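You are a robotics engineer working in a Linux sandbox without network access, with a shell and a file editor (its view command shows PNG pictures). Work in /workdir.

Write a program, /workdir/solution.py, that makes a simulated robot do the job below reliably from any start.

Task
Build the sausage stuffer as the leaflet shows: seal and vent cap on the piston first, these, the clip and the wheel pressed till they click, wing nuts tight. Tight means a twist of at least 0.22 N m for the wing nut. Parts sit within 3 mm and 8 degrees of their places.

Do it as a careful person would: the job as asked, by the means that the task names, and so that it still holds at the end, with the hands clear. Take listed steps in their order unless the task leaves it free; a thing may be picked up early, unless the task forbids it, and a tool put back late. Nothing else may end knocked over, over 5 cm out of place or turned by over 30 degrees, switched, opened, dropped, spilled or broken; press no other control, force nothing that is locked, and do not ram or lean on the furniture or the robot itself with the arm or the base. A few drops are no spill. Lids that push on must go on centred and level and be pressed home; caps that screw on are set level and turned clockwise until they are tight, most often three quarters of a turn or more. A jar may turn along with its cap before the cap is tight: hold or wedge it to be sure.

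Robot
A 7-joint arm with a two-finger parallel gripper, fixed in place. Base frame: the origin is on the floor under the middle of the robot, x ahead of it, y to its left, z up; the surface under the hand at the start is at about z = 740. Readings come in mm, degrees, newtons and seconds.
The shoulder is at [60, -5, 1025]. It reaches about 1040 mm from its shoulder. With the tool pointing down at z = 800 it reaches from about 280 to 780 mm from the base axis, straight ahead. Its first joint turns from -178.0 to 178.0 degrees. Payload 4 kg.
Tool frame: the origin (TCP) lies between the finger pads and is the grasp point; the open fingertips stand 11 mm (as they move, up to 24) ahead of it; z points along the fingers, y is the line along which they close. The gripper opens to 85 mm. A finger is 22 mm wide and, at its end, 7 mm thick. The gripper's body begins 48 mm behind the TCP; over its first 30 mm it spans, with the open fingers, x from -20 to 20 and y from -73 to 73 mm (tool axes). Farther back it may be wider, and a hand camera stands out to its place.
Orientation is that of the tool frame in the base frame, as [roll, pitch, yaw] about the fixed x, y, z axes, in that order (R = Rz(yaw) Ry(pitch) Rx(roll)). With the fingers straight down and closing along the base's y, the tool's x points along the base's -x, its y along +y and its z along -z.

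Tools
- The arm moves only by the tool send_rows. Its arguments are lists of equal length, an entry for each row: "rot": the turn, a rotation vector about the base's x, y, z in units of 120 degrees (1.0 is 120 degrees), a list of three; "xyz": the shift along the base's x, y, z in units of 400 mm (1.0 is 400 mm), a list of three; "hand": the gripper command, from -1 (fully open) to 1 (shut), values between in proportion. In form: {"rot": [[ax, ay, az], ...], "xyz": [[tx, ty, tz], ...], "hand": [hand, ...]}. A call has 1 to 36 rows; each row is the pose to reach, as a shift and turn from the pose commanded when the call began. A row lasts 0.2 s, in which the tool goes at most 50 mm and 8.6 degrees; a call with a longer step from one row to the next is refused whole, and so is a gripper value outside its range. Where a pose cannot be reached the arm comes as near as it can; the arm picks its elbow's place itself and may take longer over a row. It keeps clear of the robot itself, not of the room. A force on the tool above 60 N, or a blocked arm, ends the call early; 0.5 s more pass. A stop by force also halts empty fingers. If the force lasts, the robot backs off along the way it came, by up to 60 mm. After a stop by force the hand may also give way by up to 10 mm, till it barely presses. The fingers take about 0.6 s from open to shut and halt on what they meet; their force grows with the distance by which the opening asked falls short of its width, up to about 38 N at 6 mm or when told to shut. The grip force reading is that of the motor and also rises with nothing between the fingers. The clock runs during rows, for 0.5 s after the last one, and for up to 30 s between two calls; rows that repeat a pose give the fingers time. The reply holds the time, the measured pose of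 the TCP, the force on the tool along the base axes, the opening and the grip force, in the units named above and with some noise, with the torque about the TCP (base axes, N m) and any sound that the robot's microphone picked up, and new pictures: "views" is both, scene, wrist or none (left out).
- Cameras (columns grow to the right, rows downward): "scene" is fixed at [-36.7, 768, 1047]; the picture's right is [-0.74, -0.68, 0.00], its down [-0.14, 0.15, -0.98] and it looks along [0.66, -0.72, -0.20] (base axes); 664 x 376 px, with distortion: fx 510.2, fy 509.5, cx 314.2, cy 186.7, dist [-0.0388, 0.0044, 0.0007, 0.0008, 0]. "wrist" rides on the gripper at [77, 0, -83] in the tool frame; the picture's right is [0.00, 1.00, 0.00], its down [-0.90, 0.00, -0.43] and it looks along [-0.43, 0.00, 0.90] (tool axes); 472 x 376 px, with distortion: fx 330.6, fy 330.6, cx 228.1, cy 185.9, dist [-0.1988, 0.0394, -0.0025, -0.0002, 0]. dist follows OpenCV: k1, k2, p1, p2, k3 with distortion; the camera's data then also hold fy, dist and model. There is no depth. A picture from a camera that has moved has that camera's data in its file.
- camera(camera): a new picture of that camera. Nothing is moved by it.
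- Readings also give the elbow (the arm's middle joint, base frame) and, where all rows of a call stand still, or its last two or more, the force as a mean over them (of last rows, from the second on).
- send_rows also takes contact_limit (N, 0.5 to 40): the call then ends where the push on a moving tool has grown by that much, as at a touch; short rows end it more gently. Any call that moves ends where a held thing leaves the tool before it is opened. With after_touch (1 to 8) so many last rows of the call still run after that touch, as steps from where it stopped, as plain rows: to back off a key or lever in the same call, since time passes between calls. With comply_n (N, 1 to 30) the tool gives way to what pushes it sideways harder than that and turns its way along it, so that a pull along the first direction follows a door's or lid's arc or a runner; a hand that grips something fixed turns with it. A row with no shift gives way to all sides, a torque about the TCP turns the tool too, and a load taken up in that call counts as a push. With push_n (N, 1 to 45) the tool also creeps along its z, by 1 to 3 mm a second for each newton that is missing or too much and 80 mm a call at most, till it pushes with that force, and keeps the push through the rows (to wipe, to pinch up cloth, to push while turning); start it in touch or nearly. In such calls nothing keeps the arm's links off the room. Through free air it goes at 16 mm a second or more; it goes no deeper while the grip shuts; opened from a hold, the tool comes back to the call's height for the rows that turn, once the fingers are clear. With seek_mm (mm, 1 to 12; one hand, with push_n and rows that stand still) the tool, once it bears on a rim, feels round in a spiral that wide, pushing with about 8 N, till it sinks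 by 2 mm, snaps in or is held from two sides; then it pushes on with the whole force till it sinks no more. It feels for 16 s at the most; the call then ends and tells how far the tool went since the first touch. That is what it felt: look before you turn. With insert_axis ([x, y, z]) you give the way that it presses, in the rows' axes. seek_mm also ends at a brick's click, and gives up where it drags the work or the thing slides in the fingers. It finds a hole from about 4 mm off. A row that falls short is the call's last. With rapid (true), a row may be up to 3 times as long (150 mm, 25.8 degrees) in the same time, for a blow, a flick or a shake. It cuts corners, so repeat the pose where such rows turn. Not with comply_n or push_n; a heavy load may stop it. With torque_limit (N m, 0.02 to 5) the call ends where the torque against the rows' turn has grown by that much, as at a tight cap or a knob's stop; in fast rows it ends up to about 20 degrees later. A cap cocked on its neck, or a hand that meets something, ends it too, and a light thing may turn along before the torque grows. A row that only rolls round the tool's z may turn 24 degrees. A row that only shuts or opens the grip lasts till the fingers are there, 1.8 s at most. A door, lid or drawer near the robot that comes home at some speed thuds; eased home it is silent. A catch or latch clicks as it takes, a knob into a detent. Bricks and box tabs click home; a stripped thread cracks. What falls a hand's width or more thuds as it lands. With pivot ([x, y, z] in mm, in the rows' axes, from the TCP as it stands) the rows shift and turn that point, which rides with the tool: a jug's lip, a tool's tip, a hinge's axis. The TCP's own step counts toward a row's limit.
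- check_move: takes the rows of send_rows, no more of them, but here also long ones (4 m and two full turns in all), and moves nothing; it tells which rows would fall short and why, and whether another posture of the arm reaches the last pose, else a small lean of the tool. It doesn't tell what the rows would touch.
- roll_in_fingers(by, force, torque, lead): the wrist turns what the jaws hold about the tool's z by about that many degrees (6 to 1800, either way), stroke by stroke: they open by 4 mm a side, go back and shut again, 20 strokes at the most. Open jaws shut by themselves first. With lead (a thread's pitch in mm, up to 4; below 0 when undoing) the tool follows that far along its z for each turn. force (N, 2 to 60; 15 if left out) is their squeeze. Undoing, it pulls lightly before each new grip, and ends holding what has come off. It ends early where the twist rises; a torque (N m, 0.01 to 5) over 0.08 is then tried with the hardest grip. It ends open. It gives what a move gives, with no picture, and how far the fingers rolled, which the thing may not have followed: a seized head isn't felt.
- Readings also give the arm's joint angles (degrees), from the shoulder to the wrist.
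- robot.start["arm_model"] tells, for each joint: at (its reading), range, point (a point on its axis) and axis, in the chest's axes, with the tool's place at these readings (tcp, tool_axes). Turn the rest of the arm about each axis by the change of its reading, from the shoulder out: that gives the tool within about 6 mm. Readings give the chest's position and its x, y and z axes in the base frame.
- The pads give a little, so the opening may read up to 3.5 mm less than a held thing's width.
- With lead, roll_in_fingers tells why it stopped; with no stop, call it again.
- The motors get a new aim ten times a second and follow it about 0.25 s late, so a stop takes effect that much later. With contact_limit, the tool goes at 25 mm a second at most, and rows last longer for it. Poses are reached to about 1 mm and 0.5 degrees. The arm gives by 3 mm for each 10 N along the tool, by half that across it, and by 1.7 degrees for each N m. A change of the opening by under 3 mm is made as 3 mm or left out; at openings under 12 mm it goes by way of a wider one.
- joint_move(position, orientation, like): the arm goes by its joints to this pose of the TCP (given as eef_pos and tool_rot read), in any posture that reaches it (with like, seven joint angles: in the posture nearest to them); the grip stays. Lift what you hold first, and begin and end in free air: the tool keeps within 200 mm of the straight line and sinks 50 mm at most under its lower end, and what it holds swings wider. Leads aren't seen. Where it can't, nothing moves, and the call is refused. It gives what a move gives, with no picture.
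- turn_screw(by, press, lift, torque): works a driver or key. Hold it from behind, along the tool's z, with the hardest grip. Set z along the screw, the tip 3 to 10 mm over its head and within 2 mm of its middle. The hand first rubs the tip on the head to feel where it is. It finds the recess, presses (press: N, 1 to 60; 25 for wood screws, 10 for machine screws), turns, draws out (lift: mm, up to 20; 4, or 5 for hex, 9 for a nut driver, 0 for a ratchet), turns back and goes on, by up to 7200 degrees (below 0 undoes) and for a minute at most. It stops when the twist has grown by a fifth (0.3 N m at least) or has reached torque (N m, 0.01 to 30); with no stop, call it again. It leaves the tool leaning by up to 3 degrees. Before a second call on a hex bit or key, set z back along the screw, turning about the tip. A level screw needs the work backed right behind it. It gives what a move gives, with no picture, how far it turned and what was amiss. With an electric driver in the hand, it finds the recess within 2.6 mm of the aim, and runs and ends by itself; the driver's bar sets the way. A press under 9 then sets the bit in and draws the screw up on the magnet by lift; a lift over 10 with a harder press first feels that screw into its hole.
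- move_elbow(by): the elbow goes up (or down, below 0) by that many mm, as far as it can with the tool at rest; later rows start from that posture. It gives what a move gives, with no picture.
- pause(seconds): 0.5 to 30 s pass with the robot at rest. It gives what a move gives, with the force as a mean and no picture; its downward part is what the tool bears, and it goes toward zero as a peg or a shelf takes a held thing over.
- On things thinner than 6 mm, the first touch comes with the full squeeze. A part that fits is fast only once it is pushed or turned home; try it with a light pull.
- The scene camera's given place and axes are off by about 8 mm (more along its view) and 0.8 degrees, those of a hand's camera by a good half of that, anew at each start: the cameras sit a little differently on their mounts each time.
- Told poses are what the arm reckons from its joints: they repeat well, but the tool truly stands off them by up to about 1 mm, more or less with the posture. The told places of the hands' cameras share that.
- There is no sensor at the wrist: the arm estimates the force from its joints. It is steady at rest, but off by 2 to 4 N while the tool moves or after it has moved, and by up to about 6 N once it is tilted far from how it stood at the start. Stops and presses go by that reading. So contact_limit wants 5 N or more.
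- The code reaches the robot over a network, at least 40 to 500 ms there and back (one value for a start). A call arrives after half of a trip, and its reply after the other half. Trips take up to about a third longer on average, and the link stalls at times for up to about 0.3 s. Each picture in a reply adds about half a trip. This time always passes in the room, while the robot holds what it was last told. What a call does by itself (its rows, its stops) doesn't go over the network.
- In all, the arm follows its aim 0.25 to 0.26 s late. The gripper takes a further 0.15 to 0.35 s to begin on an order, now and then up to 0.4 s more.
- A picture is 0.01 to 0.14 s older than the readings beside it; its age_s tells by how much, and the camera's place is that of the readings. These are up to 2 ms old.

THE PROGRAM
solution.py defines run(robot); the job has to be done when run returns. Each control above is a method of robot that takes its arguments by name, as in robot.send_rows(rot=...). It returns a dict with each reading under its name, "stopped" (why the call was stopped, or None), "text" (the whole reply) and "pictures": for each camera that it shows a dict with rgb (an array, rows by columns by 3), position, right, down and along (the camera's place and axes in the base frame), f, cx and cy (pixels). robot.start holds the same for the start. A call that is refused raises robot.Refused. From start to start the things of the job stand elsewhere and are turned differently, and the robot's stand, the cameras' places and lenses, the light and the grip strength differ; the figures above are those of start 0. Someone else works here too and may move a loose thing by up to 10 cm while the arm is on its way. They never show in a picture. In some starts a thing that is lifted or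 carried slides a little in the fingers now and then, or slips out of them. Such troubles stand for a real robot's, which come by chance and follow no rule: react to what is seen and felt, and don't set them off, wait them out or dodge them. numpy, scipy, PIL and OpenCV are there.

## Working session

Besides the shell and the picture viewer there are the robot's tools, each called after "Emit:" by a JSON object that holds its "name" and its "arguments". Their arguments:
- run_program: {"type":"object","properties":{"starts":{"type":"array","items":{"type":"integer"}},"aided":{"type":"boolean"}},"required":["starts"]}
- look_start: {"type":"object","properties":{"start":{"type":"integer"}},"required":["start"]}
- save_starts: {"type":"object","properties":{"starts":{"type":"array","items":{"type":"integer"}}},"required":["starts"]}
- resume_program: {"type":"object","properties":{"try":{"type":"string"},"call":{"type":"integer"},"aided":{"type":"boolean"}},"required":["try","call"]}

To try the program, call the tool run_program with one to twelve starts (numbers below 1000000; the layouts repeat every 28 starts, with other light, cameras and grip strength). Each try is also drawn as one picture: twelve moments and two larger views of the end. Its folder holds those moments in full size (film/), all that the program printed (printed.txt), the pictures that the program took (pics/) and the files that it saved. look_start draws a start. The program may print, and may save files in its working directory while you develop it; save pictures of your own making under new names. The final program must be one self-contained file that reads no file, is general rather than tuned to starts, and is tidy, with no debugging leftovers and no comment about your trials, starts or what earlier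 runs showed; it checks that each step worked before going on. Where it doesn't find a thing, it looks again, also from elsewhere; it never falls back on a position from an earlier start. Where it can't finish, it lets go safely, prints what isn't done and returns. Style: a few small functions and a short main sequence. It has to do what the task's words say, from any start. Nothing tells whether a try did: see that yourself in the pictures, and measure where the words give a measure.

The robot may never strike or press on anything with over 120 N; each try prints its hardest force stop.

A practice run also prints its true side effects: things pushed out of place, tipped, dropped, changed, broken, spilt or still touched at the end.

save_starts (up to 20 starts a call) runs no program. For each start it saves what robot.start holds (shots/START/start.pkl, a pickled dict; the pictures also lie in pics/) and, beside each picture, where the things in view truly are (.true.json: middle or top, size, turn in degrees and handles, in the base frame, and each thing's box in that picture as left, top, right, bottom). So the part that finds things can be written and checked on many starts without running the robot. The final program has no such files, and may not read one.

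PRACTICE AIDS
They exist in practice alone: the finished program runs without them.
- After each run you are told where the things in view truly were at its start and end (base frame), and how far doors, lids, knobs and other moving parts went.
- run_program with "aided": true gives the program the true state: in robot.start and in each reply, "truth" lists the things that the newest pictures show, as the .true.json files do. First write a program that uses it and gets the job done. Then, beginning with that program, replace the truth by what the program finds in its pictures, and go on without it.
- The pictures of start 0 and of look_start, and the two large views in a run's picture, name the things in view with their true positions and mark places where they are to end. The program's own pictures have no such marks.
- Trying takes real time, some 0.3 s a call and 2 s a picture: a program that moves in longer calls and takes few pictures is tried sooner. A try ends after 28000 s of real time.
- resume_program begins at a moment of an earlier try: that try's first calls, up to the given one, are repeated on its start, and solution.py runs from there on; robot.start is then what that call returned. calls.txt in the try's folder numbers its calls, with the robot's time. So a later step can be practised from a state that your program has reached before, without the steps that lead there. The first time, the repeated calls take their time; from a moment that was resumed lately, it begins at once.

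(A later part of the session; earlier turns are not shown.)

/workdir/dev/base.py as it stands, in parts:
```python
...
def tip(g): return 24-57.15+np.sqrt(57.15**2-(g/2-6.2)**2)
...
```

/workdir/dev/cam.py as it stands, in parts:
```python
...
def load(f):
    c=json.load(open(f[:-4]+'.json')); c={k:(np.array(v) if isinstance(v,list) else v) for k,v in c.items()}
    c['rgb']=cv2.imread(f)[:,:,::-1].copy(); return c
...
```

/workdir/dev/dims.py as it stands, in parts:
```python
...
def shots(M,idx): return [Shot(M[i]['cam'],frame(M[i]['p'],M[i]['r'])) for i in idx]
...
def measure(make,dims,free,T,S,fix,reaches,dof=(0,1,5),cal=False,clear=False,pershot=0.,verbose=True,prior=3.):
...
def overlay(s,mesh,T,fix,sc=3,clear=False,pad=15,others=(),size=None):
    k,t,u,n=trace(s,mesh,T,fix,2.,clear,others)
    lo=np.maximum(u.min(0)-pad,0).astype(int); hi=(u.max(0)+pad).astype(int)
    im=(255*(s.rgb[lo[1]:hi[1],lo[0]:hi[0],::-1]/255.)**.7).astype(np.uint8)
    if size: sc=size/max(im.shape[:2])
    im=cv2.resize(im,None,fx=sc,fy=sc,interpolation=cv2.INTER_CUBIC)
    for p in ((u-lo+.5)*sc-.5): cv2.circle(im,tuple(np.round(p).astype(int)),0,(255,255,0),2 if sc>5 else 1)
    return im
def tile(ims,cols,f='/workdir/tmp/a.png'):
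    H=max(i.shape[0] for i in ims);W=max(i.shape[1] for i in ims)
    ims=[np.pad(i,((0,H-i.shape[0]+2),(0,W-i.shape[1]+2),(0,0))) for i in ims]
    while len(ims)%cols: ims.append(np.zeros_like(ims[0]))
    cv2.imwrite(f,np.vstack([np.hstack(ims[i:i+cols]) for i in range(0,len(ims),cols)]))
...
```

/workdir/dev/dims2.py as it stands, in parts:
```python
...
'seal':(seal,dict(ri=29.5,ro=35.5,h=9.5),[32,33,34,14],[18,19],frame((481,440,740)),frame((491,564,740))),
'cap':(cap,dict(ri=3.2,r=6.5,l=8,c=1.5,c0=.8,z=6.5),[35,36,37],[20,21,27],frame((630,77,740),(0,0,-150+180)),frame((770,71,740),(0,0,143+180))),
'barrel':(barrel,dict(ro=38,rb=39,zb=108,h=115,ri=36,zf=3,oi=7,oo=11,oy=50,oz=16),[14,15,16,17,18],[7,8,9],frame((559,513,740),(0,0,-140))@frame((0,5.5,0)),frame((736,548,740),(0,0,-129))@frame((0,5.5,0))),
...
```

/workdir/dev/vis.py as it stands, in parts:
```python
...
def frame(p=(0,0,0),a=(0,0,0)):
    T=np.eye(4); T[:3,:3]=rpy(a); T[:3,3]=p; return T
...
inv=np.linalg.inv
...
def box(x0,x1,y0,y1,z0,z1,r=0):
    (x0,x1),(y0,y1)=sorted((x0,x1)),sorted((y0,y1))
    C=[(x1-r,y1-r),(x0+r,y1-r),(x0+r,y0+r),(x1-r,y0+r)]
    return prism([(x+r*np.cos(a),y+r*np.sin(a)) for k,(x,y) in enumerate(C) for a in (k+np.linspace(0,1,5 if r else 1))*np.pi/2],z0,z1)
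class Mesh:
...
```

View /workdir/tmp/a.png

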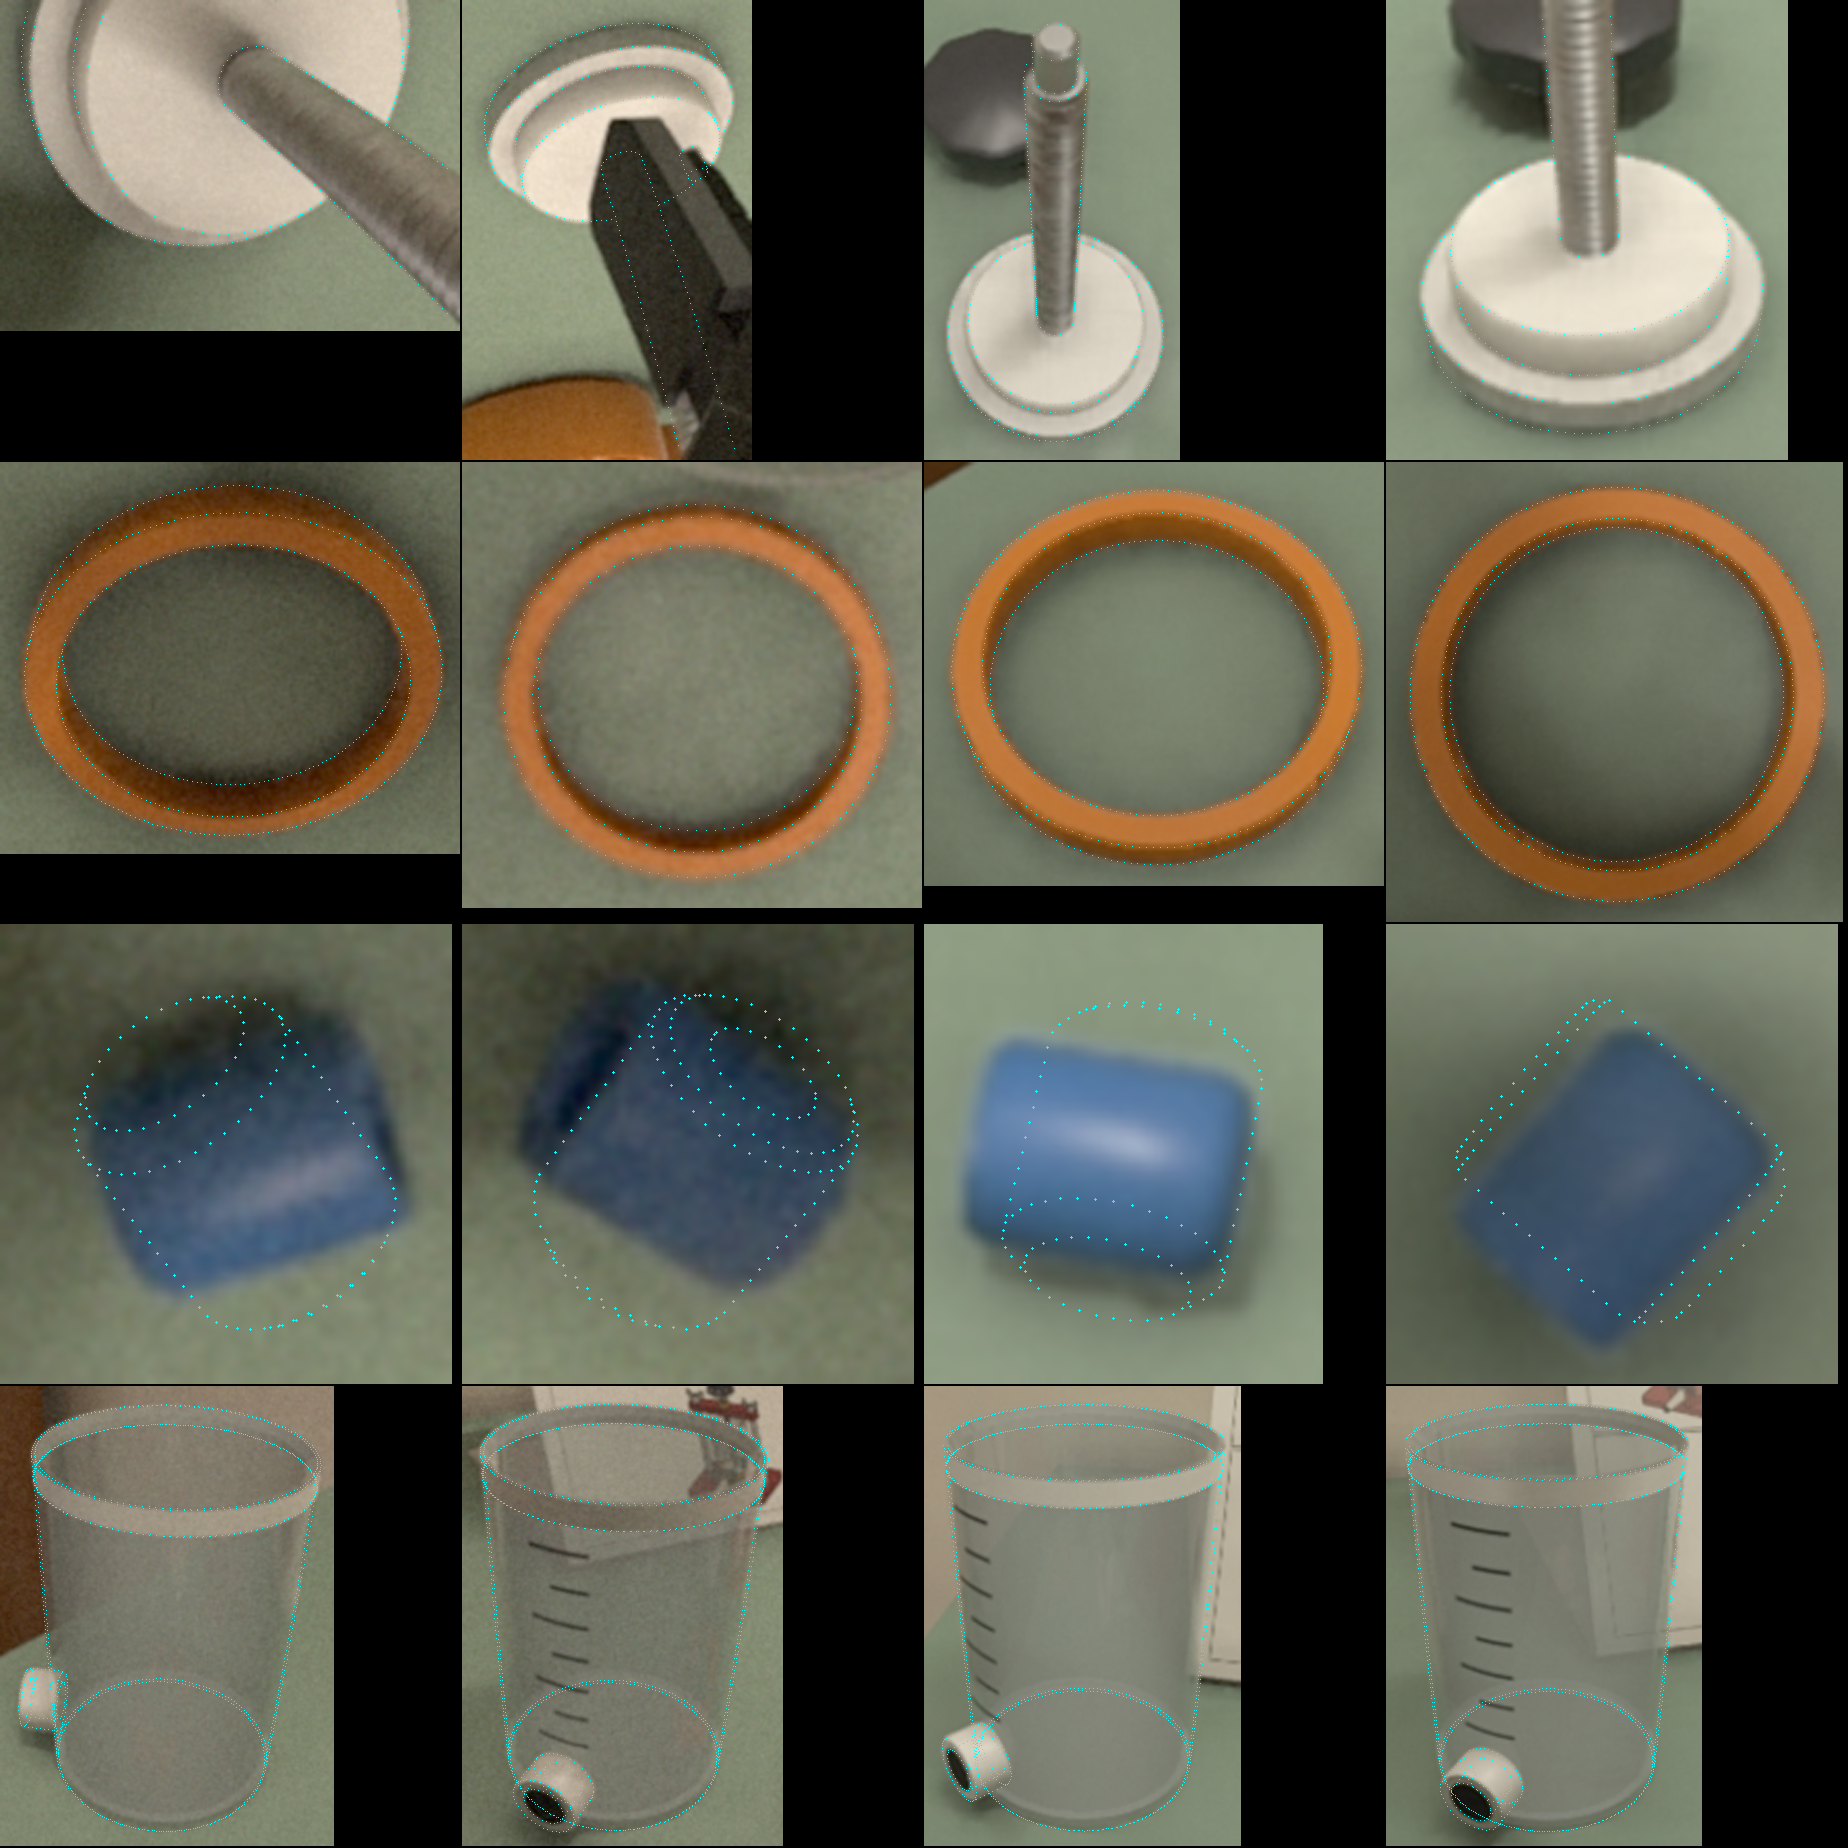

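```bash
cd /workdir/dev; sed -i 's/-150+180/-150+90/; s/143+180/143+90/' dims2.py; python3 dims2.py cap nozzle clip cross nut wheel; python3 -c "
import cv2; i=cv2.imread('/workdir/tmp/a.png'); cv2.imwrite('/workdir/tmp/a.png',cv2.resize(i,None,fx=.72,fy=.72,interpolation=cv2.INTER_AREA))"
```

```text
med res 0.36 n 7833 pose [650.79 300.06 740.  ] [  0.     0.   -89.42]
fix [-0.98  0.18 -8.86] [-0.32 -0.05  0.66]
cap
med res 0.86 n 339 pose [628.86  76.86 740.  ] [  0.     0.   -62.18]
med res 0.53 n 290 pose [770.17  71.08 740.  ] [   0.      0.   -125.93]
med res 0.38 n 628 pose [770.18  70.99 740.  ] [   0.      0.   -124.69]
{'ri': 2.9, 'r': 6.0, 'l': 7.8, 'c': 0.0, 'c0': 0.4, 'z': 5.8}
nozzle
med res 0.39 n 1057 pose [428.54 337.84 754.74] [ 6.99e+00 -3.00e-02 -8.78e+01]
med res 0.31 n 642 pose [576.59 445.22 755.27] [ 7.400e+00  3.000e-02 -8.925e+01]
med res 0.24 n 1689 pose [576.71 445.33 755.72] [ 8.000e+00  2.000e-02 -8.912e+01]
{'w': 15.7, 'h': 15.5, 't': 1.9, 'r0': 9.6, 'r1': 6.7, 'l': 70.1}
clip
med res 0.81 n 863 pose [362.86 396.57 740.  ] [ 0.    0.   48.88]
med res 0.45 n 568 pose [415.8 530.4 740. ] [  0.     0.   109.85]
med res 0.42 n 1363 pose [415.64 530.32 740.  ] [  0.     0.   109.13]
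{'l': 25.5, 'w': 7.8, 'z': 11.7, 'h': 16.2, 'x': 23.8}
cross
med res 0.92 n 2059 pose [370.05  69.75 740.  ] [   0.      0.   -119.33]
med res 0.90 n 1798 pose [481.17 142.64 740.  ] [   0.      0.   -114.37]
med res 0.24 n 3866 pose [481.24 142.24 740.  ] [   0.      0.   -114.47]
{'l': 75.9, 'w': 13.8, 'h': 13.2, 'r': 9.0, 'ri': 7.2, 'ro': 12.9, 'z': 21.4, 'hr': 4.5, 'x': 62.0}
nut
med res 0.63 n 699 pose [302.62 236.81 740.  ] [ 0.    0.   54.27]
med res 0.42 n 458 pose [455.4  258.88 740.  ] [ 0.    0.   46.36]
med res 0.25 n 1086 pose [455.39 258.86 740.  ] [ 0.    0.   46.35]
{'ri': 4.0, 'r0': 7.7, 'r1': 7.2, 'h': 10.7, 'xa': 13.4, 'za': 5.1, 'xb': 17.9, 'zb': 14.8, 'xc': 16.4, 'zc': 18.9, 'xd': 10.9, 'zd': 18.5, 't': 1.6}
wheel
med res 0.83 n 729 pose [318.39 -68.41 740.  ] [ 0.    0.   98.67]
med res 0.84 n 637 pose [638.07  31.15 740.  ] [ 0.    0.   44.76]
med res 0.61 n 1369 pose [638.24  31.01 740.  ] [ 0.   0.  45.3]
{'rh': 12.0, 'z0': 13.5, 'r': 29.0, 'z1': 22.5}
```

View /workdir/tmp/a.png

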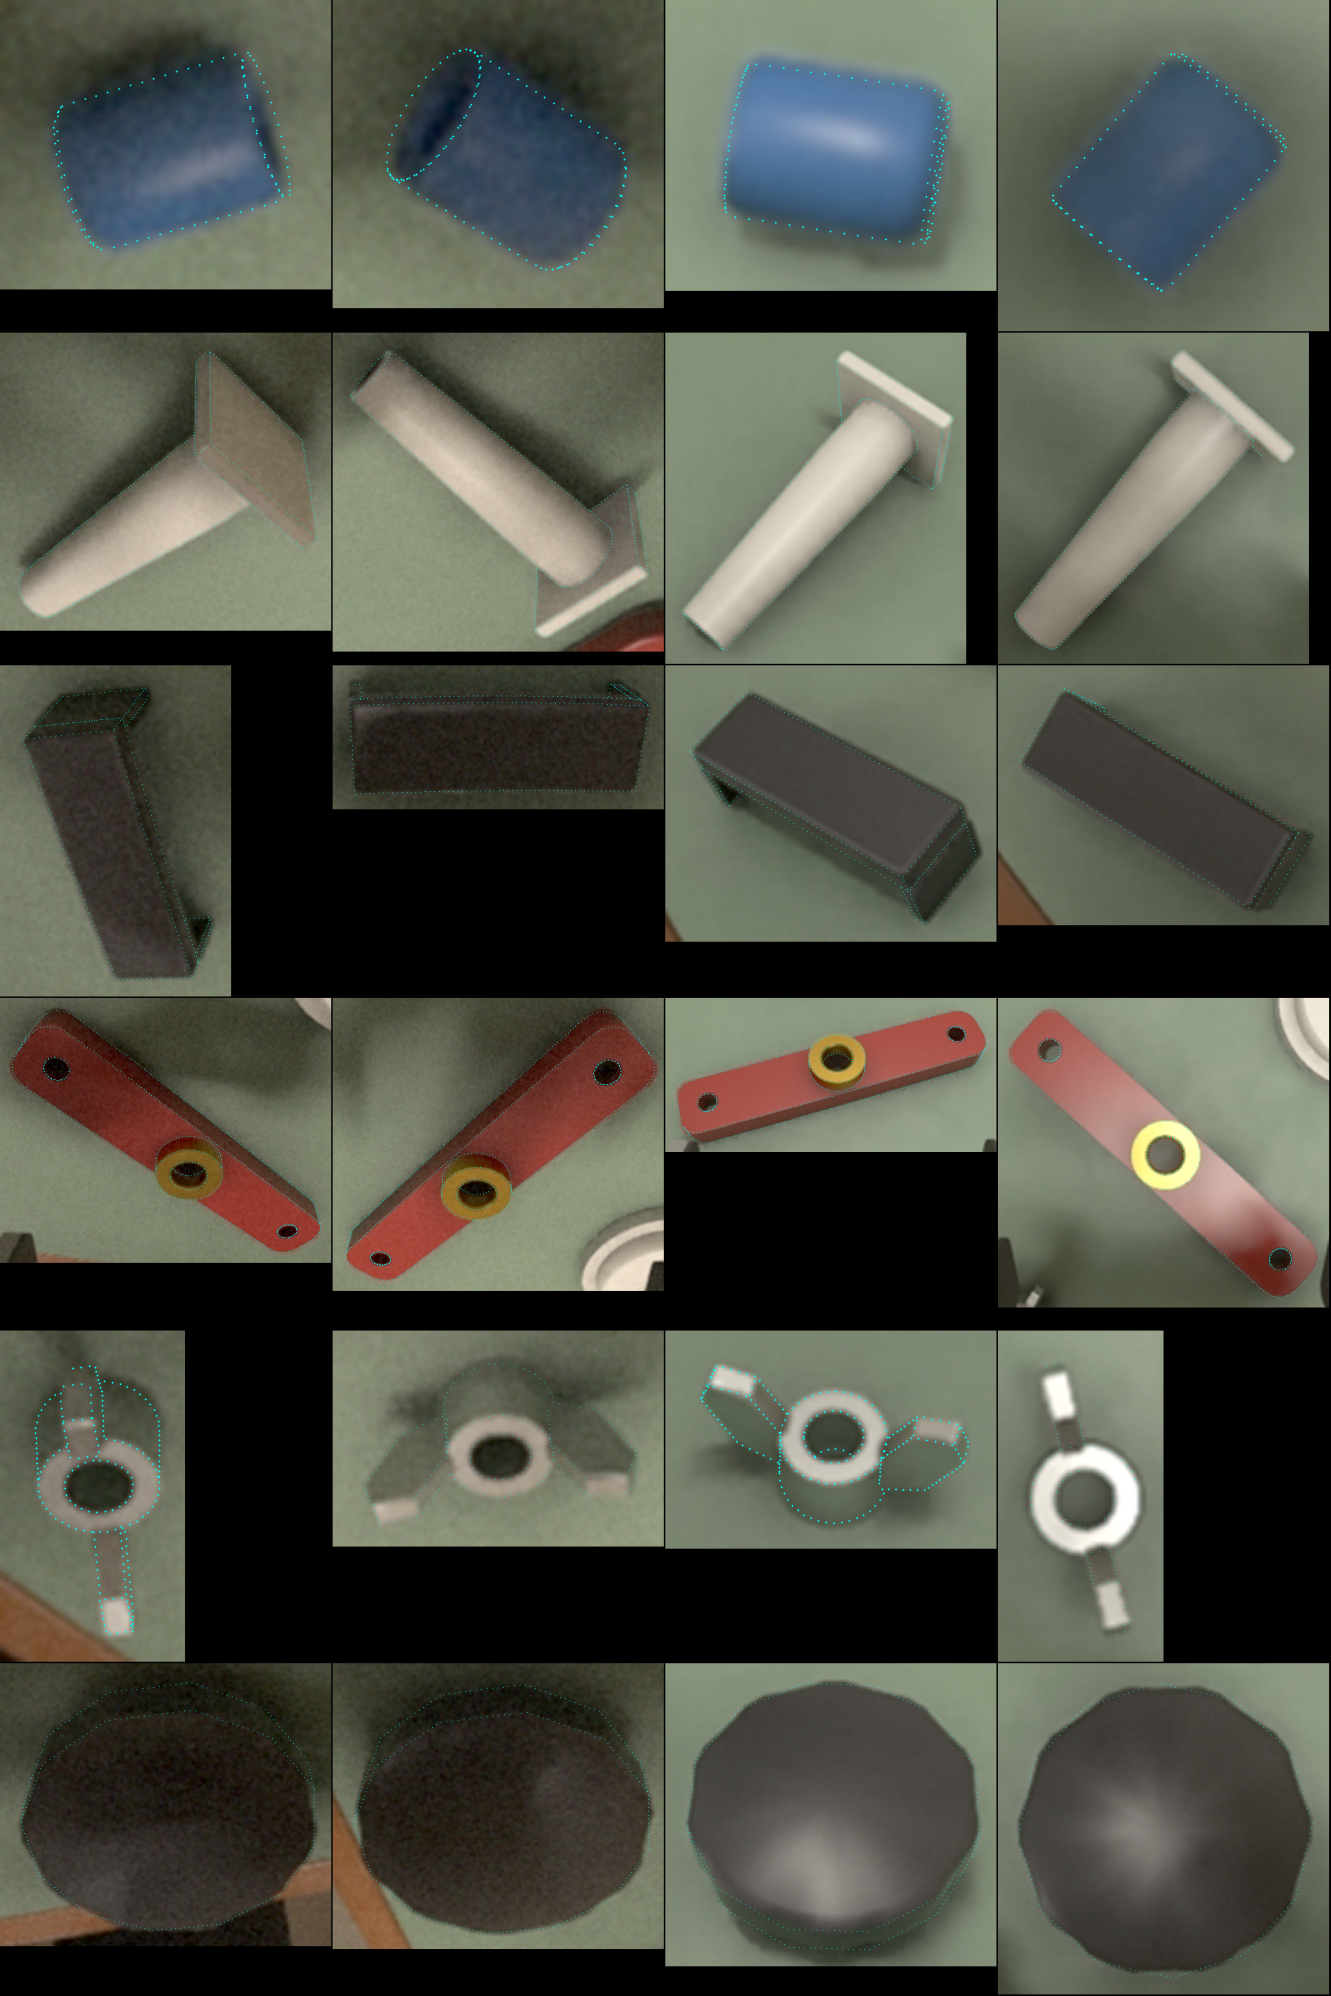

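```bash
cd /workdir/dev; cat > dims3.py <<'E'
from dims import *
MA=pickle.load(open('/workdir/runs/008_start4/meta.pkl','rb')); MB=pickle.load(open('/workdir/runs/010_start9/meta.pkl','rb'))
d,_,fa=pickle.load(open('/workdir/tmp/st.pkl','rb'))
S=shots(MB,range(7)); _,_,fb,_=measure(stand,d,[],frame((650,300,740),(0,0,-89)),S,np.eye(4),[14,12,10,8,6,4,3,2,2],cal=True)
def pads(g): return Mesh([box(g['x0'],g['x1'],s*g['h'],s*(g['h']+g['w']),g['t']-g['l'],g['t']) for s in (1,-1)])
ims=[]
for M,f,idx in ((MA,fa,[35,38,19]),(MB,fb,[20,21,28]),(MB,fb,[29]),(MB,fb,[30]),(MB,fb,[31]),(MB,fb,[32]),(MB,fb,[33]),(MB,fb,[35])):
    S=shots(M,idx); gap=M[idx[0]].get('gap',85)
    print('gap',gap,'tip',tip(gap).round(2),'cam in tool',(inv(S[0].tool)@S[0].told)[:3,3].round(2))
    for s in S: s.told=inv(s.tool)@s.told; s.gap=0
    g=dict(x0=-11,x1=11,h=gap/2,w=6.5,t=tip(gap),l=37.5)
    g,T,_,_=measure(pads,g,['h','w','t'],np.eye(4),S,f,[6,5,4,3,2,2],dof=(0,1))
    ims.append(overlay(S[0],pads(g),T,f,sc=2.2))
tile(ims,2)
E
python3 dims3.py
```

```text
med res 0.36 n 7833 pose [650.79 300.06 740.  ] [  0.     0.   -89.42]
fix [-0.98  0.18 -8.86] [-0.32 -0.05  0.66]
gap 85 tip 10.99 cam in tool [ 76.8   -0.15 -83.24]
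med res 0.78 n 1687 pose [ 3.97 -0.74  0.  ] [0. 0. 0.]
{'x0': -11.0, 'x1': 11.0, 'h': 41.1, 'w': 5.2, 't': 7.9, 'l': 37.5}
gap 85.1 tip 10.95 cam in tool [ 7.712e+01 -1.000e-02 -8.281e+01]
med res 0.34 n 1631 pose [ 7.26 -0.14  0.  ] [0. 0. 0.]
{'x0': -11.0, 'x1': 11.0, 'h': 39.4, 'w': 4.7, 't': 7.1, 'l': 37.5}
gap 70.0 tip 16.21 cam in tool [ 76.75  -0.23 -82.8 ]
med res 0.15 n 535 pose [ 2.56 -0.12  0.  ] [0. 0. 0.]
{'x0': -11.0, 'x1': 11.0, 'h': 35.0, 'w': 5.0, 't': 17.2, 'l': 37.5}
gap 55.3 tip 19.82 cam in tool [ 76.75  -0.23 -82.8 ]
med res 0.24 n 543 pose [ 5.74 -0.18  0.  ] [0. 0. 0.]
{'x0': -11.0, 'x1': 11.0, 'h': 26.5, 'w': 4.8, 't': 18.1, 'l': 37.5}
gap 40.0 tip 22.31 cam in tool [ 76.75  -0.23 -82.8 ]
med res 0.19 n 541 pose [-0.01 -0.07  0.  ] [0. 0. 0.]
{'x0': -11.0, 'x1': 11.0, 'h': 20.0, 'w': 6.6, 't': 23.3, 'l': 37.5}
gap 28.1 tip 23.46 cam in tool [ 76.75  -0.23 -82.8 ]
med res 0.15 n 540 pose [-0.36 -0.05  0.  ] [0. 0. 0.]
{'x0': -11.0, 'x1': 11.0, 'h': 14.1, 'w': 6.7, 't': 24.9, 'l': 37.5}
gap 17.3 tip 23.95 cam in tool [ 76.75  -0.23 -82.8 ]
med res 0.16 n 538 pose [-1.31 -0.03  0.  ] [0. 0. 0.]
{'x0': -11.0, 'x1': 11.0, 'h': 8.7, 'w': 6.8, 't': 26.5, 'l': 37.5}
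gap 0.0 tip 23.66 cam in tool [ 76.75  -0.23 -82.8 ]
med res 0.26 n 377 pose [-0.01  0.04  0.  ] [0. 0. 0.]
{'x0': -11.0, 'x1': 11.0, 'h': -0.6, 'w': 6.4, 't': 24.9, 'l': 37.5}
```

View /workdir/tmp/a.png

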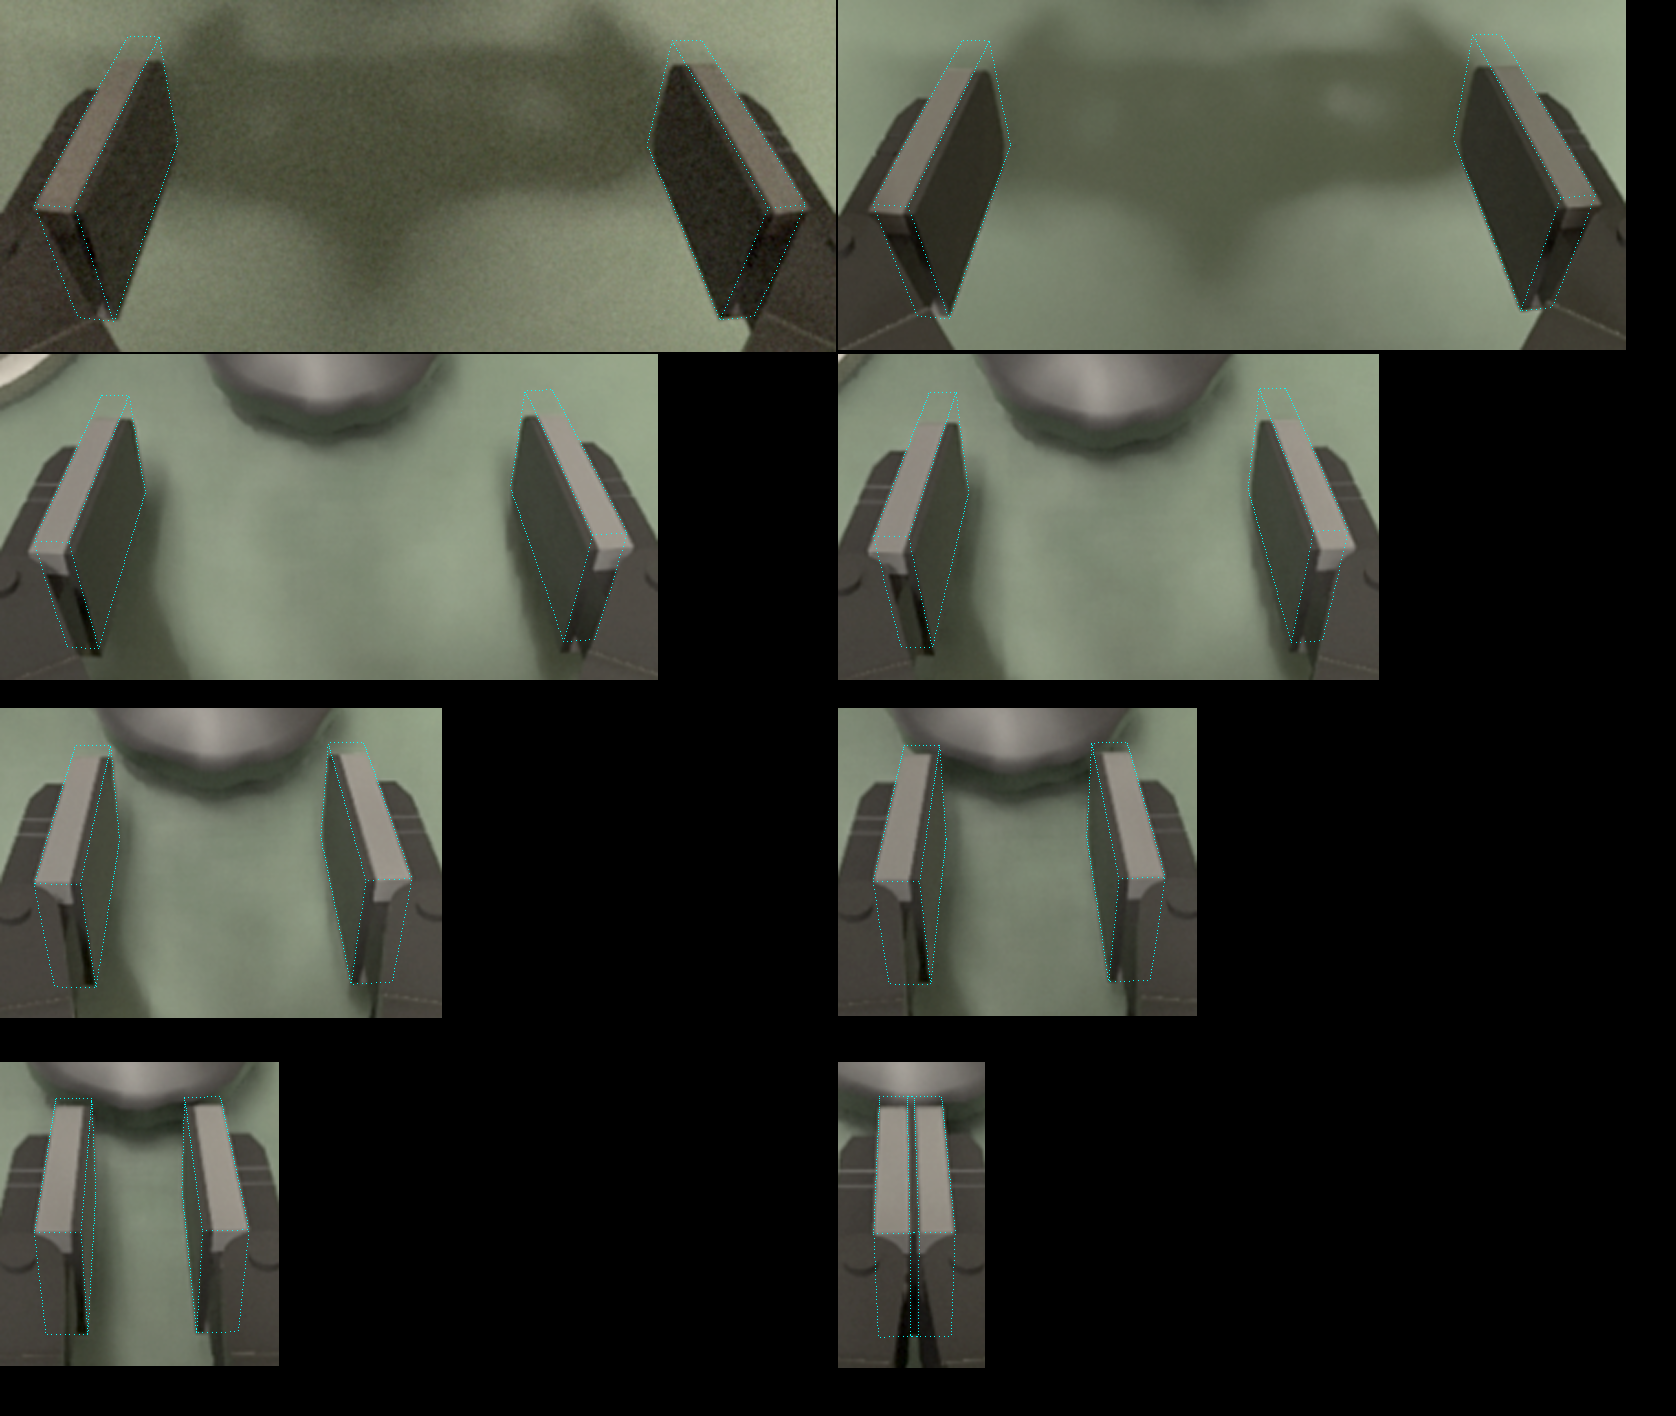

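```bash
cd /workdir; ls; ls dev runs | head -80; wc -l dev/*.py; cat dev/base.py
```

```text
dev
pics
runs
shots
solution.py
start0
tmp
dev:
base.py
cam.py
dims.py
dims2.py
dims3.py
e1.py
e2.py
e3.py
e4.py
lay.py
m.py
mont.py
o.py
truths.py
v.py
vis.py

runs:
002_start1
004_start11
005_start24
006_start4
007_start4
008_start4
009_start9
010_start9
  111 dev/base.py
   24 dev/cam.py
   64 dev/dims.py
   39 dev/dims2.py
   14 dev/dims3.py
   10 dev/e1.py
   13 dev/e2.py
   26 dev/e3.py
   32 dev/e4.py
   18 dev/lay.py
   15 dev/m.py
   12 dev/mont.py
   15 dev/o.py
    7 dev/truths.py
   10 dev/v.py
   83 dev/vis.py
  493 total
import numpy as np, cv2, pickle, time
from scipy.spatial.transform import Rotation as Rot
Z=np.array([0,0,1.])
def unit(v):
    v=np.asarray(v,float); return v/np.linalg.norm(v)
def wrap(a): return (a+180)%360-180
def rz(a): return Rot.from_euler('z',a,degrees=True).as_matrix()
def rpy(a): return Rot.from_euler('xyz',a,degrees=True).as_matrix()
def hand(yaw=0,tilt=0,roll=0): return rpy([180+roll,-tilt,yaw])
def azim(p): return np.degrees(np.arctan2(p[1],p[0]-60))
def angles(p,R):
    r,pi,y=Rot.from_matrix(R).as_euler('xyz',degrees=True); az=azim(p)
    return np.array([az+wrap(y-az),-pi,wrap(r-180)])
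CAMP=np.array([77,0,-83.]); CAMA=np.array([-0.4304,0,0.9027])
SH=np.array([60,0,1025.])
def joints(p,R):
    w=p-309.6*R[:,2]-SH; d=np.linalg.norm(w)
    if not 245<d<733: return None
    j1=np.degrees(np.arctan2(w[1],w[0])); j4=np.degrees(np.arccos((d*d-420.8**2-314.4**2)/(2*420.8*314.4)))
    j2=np.degrees(np.arccos(w[2]/d)-np.arccos((d*d+420.8**2-314.4**2)/(2*d*420.8)))
    F=rpy([0,j2+j4,j1]); a,b,c=Rot.from_matrix(F.T@R).as_euler('ZYZ',degrees=True)
    if abs(a)>90: a,b,c=wrap(a+180),-b,wrap(c+180)
    return np.array([j1,j2,0,j4,-a,b,-wrap(c+180)])
def facing(q): return (Rot.from_euler('ZYZ',[q[0],q[1],-q[2]],degrees=True)*Rot.from_euler('YZY',[q[3],-q[4],q[5]],degrees=True)).as_matrix()@rz(180-q[6])
def reach(p,R):
    q=joints(p,R)
    return q is not None and 20<q[3]<141 and abs(q[5])<112 and abs(q[6])<165
def tip(g): return 24-57.15+np.sqrt(57.15**2-(g/2-6.2)**2)
def boxes(g):
    t=tip(g); h=g/2
    B=[(-20,20,-73,73,-95,-48),(-40,40,-40,40,-145,-100),(-62,-28,-15,15,-120,-82),(35,98,-16,16,-125,-80),(-46,46,-46,46,-355,-145),(40,80,-47,47,-170,-135)]
    for s in (1,-1):
        for b in ((-11,11,h,h+7,t-38,t),(-11,11,h,h+14,t-38,t-6),(-20,20,min(h,20),h+31,-60,t-38)):
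            B.append(b[:2]+tuple(sorted((s*b[2],s*b[3])))+b[4:])
    return np.array(B,float).reshape(-1,3,2)
def clearance(p,R,g,pts):
    B=boxes(g); q=(pts-p)@R
    d=np.linalg.norm(np.maximum(np.maximum(B[:,None,:,0]-q,q-B[:,None,:,1]),0),axis=2).min()
    low=p[2]+np.minimum(B[...,0]*R[2],B[...,1]*R[2]).sum(1).min()-740
    return min(d,low)
def cloud(T):
    out=[]
    for t in T:
        sx,sy,sz=t['size']; z0,z1=t['foot_top_z']; n=t['name']; c=np.array(t['centre'][:2]+[0])
        def blk(x0,x1,y0,y1,za,zb):
            g=np.stack(np.meshgrid(*[np.linspace(a,b,int((b-a)/12)+2) for a,b in((x0,x1),(y0,y1),(za,zb))]),-1).reshape(-1,3); out.append(g@rz(t['yaw']).T+c)
        if 'stand' in n: blk(-85,85,-61,61,740,785); blk(-72,-52,-12,22,740,909); blk(52,72,-12,22,740,909)
        elif 'stuffer piston' in n: blk(-35,35,-35,35,740,765); blk(-7,7,-7,7,740,905)
        else: blk(-sx/2,sx/2,-sy/2,sy/2,z0,z1)
        if 'stand' in n:
            for k in np.linspace(0,1,20):
                out.append(np.array([[c[0]+140+130*k,c[1]+y,740+265*k] for y in range(-230,230,20)]))
    return np.vstack(out)
class Arm:
    def __init__(s,robot):
        s.r=robot; s.last=robot.start; s.sync(); s.hand=-1. if s.last['finger_gap']>80 else 1.; s.log=[]
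    def meas(s):
        return np.array(s.last['eef_pos'],float), rpy(s.last['tool_rot'])
    def sync(s): s.p,s.R=s.meas()
    def note(s,out):
        s.last=out
        s.log.append({k:v for k,v in out.items()})
    def rows(s,poses,hands=None,**kw):
        hands=hands or [s.hand]*len(poses)
        out=s.r.send_rows(rot=[list(Rot.from_matrix(R@s.R.T).as_rotvec(degrees=True)/120) for p,R in poses],xyz=[list((p-s.p)/400) for p,R in poses],hand=list(hands),**kw)
        s.note(out); s.hand=hands[-1]
        if out['stopped'] or 'out of reach' in out['text'] or any(k in kw for k in('push_n','comply_n')): s.sync(); s.show('!')
        else: s.p,s.R=poses[-1]
        return out
    def path(s,p,R,step=45,turn=7,p0=None,R0=None):
        p0=s.p if p0 is None else p0; R0=s.R if R0 is None else R0
        a0,a1=angles(p0,R0),angles(p,R)
        n=int(max(1,np.ceil(np.linalg.norm(p-p0)/step),np.ceil(np.linalg.norm(a1-a0)/turn)))
        return [(p0+(p-p0)*k/n,hand(*(a0+(a1-a0)*k/n))) for k in range(1,n+1)]
    def run(s,P,**kw):
        while len(P)>36:
            o=s.rows(P[:36]); P=P[36:]
            if o['stopped']: return o
        return s.rows(P,**kw)
    def move(s,p=None,R=None,step=45,turn=7,settle=0,**kw):
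        p=s.p if p is None else np.array(p,float); R=s.R if R is None else R
        return s.run(s.path(p,R,step,turn)+[(p,R)]*settle,**kw)
    def jump(s,p,R,like=None):
        out=s.r.joint_move(position=list(map(float,p)),orientation=list(Rot.from_matrix(R).as_euler('xyz',degrees=True)),like=list(joints(p,R) if like is None else like))
        s.note(out); s.p,s.R=np.array(p,float),R
        if out['stopped']: s.sync(); s.show('!')
        return out
    def lifted(s,p,R,z,reach=reach):
        a=np.array([*p[:2],max(z,p[2])])
        out=unit([a[0]-60,a[1],0]); w=a-309.6*R[:,2]-SH
        for k in range(60):
            for sg in(-1,1):
                if reach(a+sg*k*5*out,R): return a+sg*k*5*out
    def over(s,p,R,z=1000,**kw):
        a=s.lifted(s.p,s.R,z); b=s.lifted(p,R,z)
        if np.linalg.norm(a-s.p)>1: s.move(a)
        q0,q1=np.array(s.last['joint angles']),joints(b,R); n=int(np.ceil(max(np.max(np.abs(q1-q0)/[60,40,60,50,60,50,200]),.1)))
        for k in np.arange(1,n)/n:
            q=q0+k*(q1-q0); Q=facing(q); s.jump(s.lifted(a+k*(b-a),Q,z,lambda p,R:300<np.linalg.norm(p-309.6*R[:,2]-SH)<700),Q,q)
        s.jump(b,R)
        return s.move(p,R,settle=2,**kw)
    def grip(s,gap,n=2,**kw):
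        return s.rows([(s.p,s.R)]*n,[float(np.clip(1-2*gap/85,-1,1))]*n,**kw)
    def show(s,tag=''):
        o=s.last; print(tag,'t',o['t'],'pos',o['eef_pos'],'rot',o['tool_rot'],'F',o['contact_force'],'T',o['ft_torque'],'gap',o['finger_gap'],'gf',o['gripper_force'],{k:v for k,v in o.items() if k not in KNOWN})
KNOWN={'t','eef_pos','tool_rot','contact_force','ft_torque','finger_gap','gripper_force','stopped','text','pictures','truth','joint angles','elbow','chest position','chest axes','arm_model',"joints allow a turn about the tool's z of"}
def truth(o,name):
    return [t for t in o['truth'] if t['name']==name]
def viewpose(target,dist,yaw,tilt):
    R=hand(yaw,tilt); c=np.array(target,float)-R@CAMA*dist
    return c-R@CAMP,R
```

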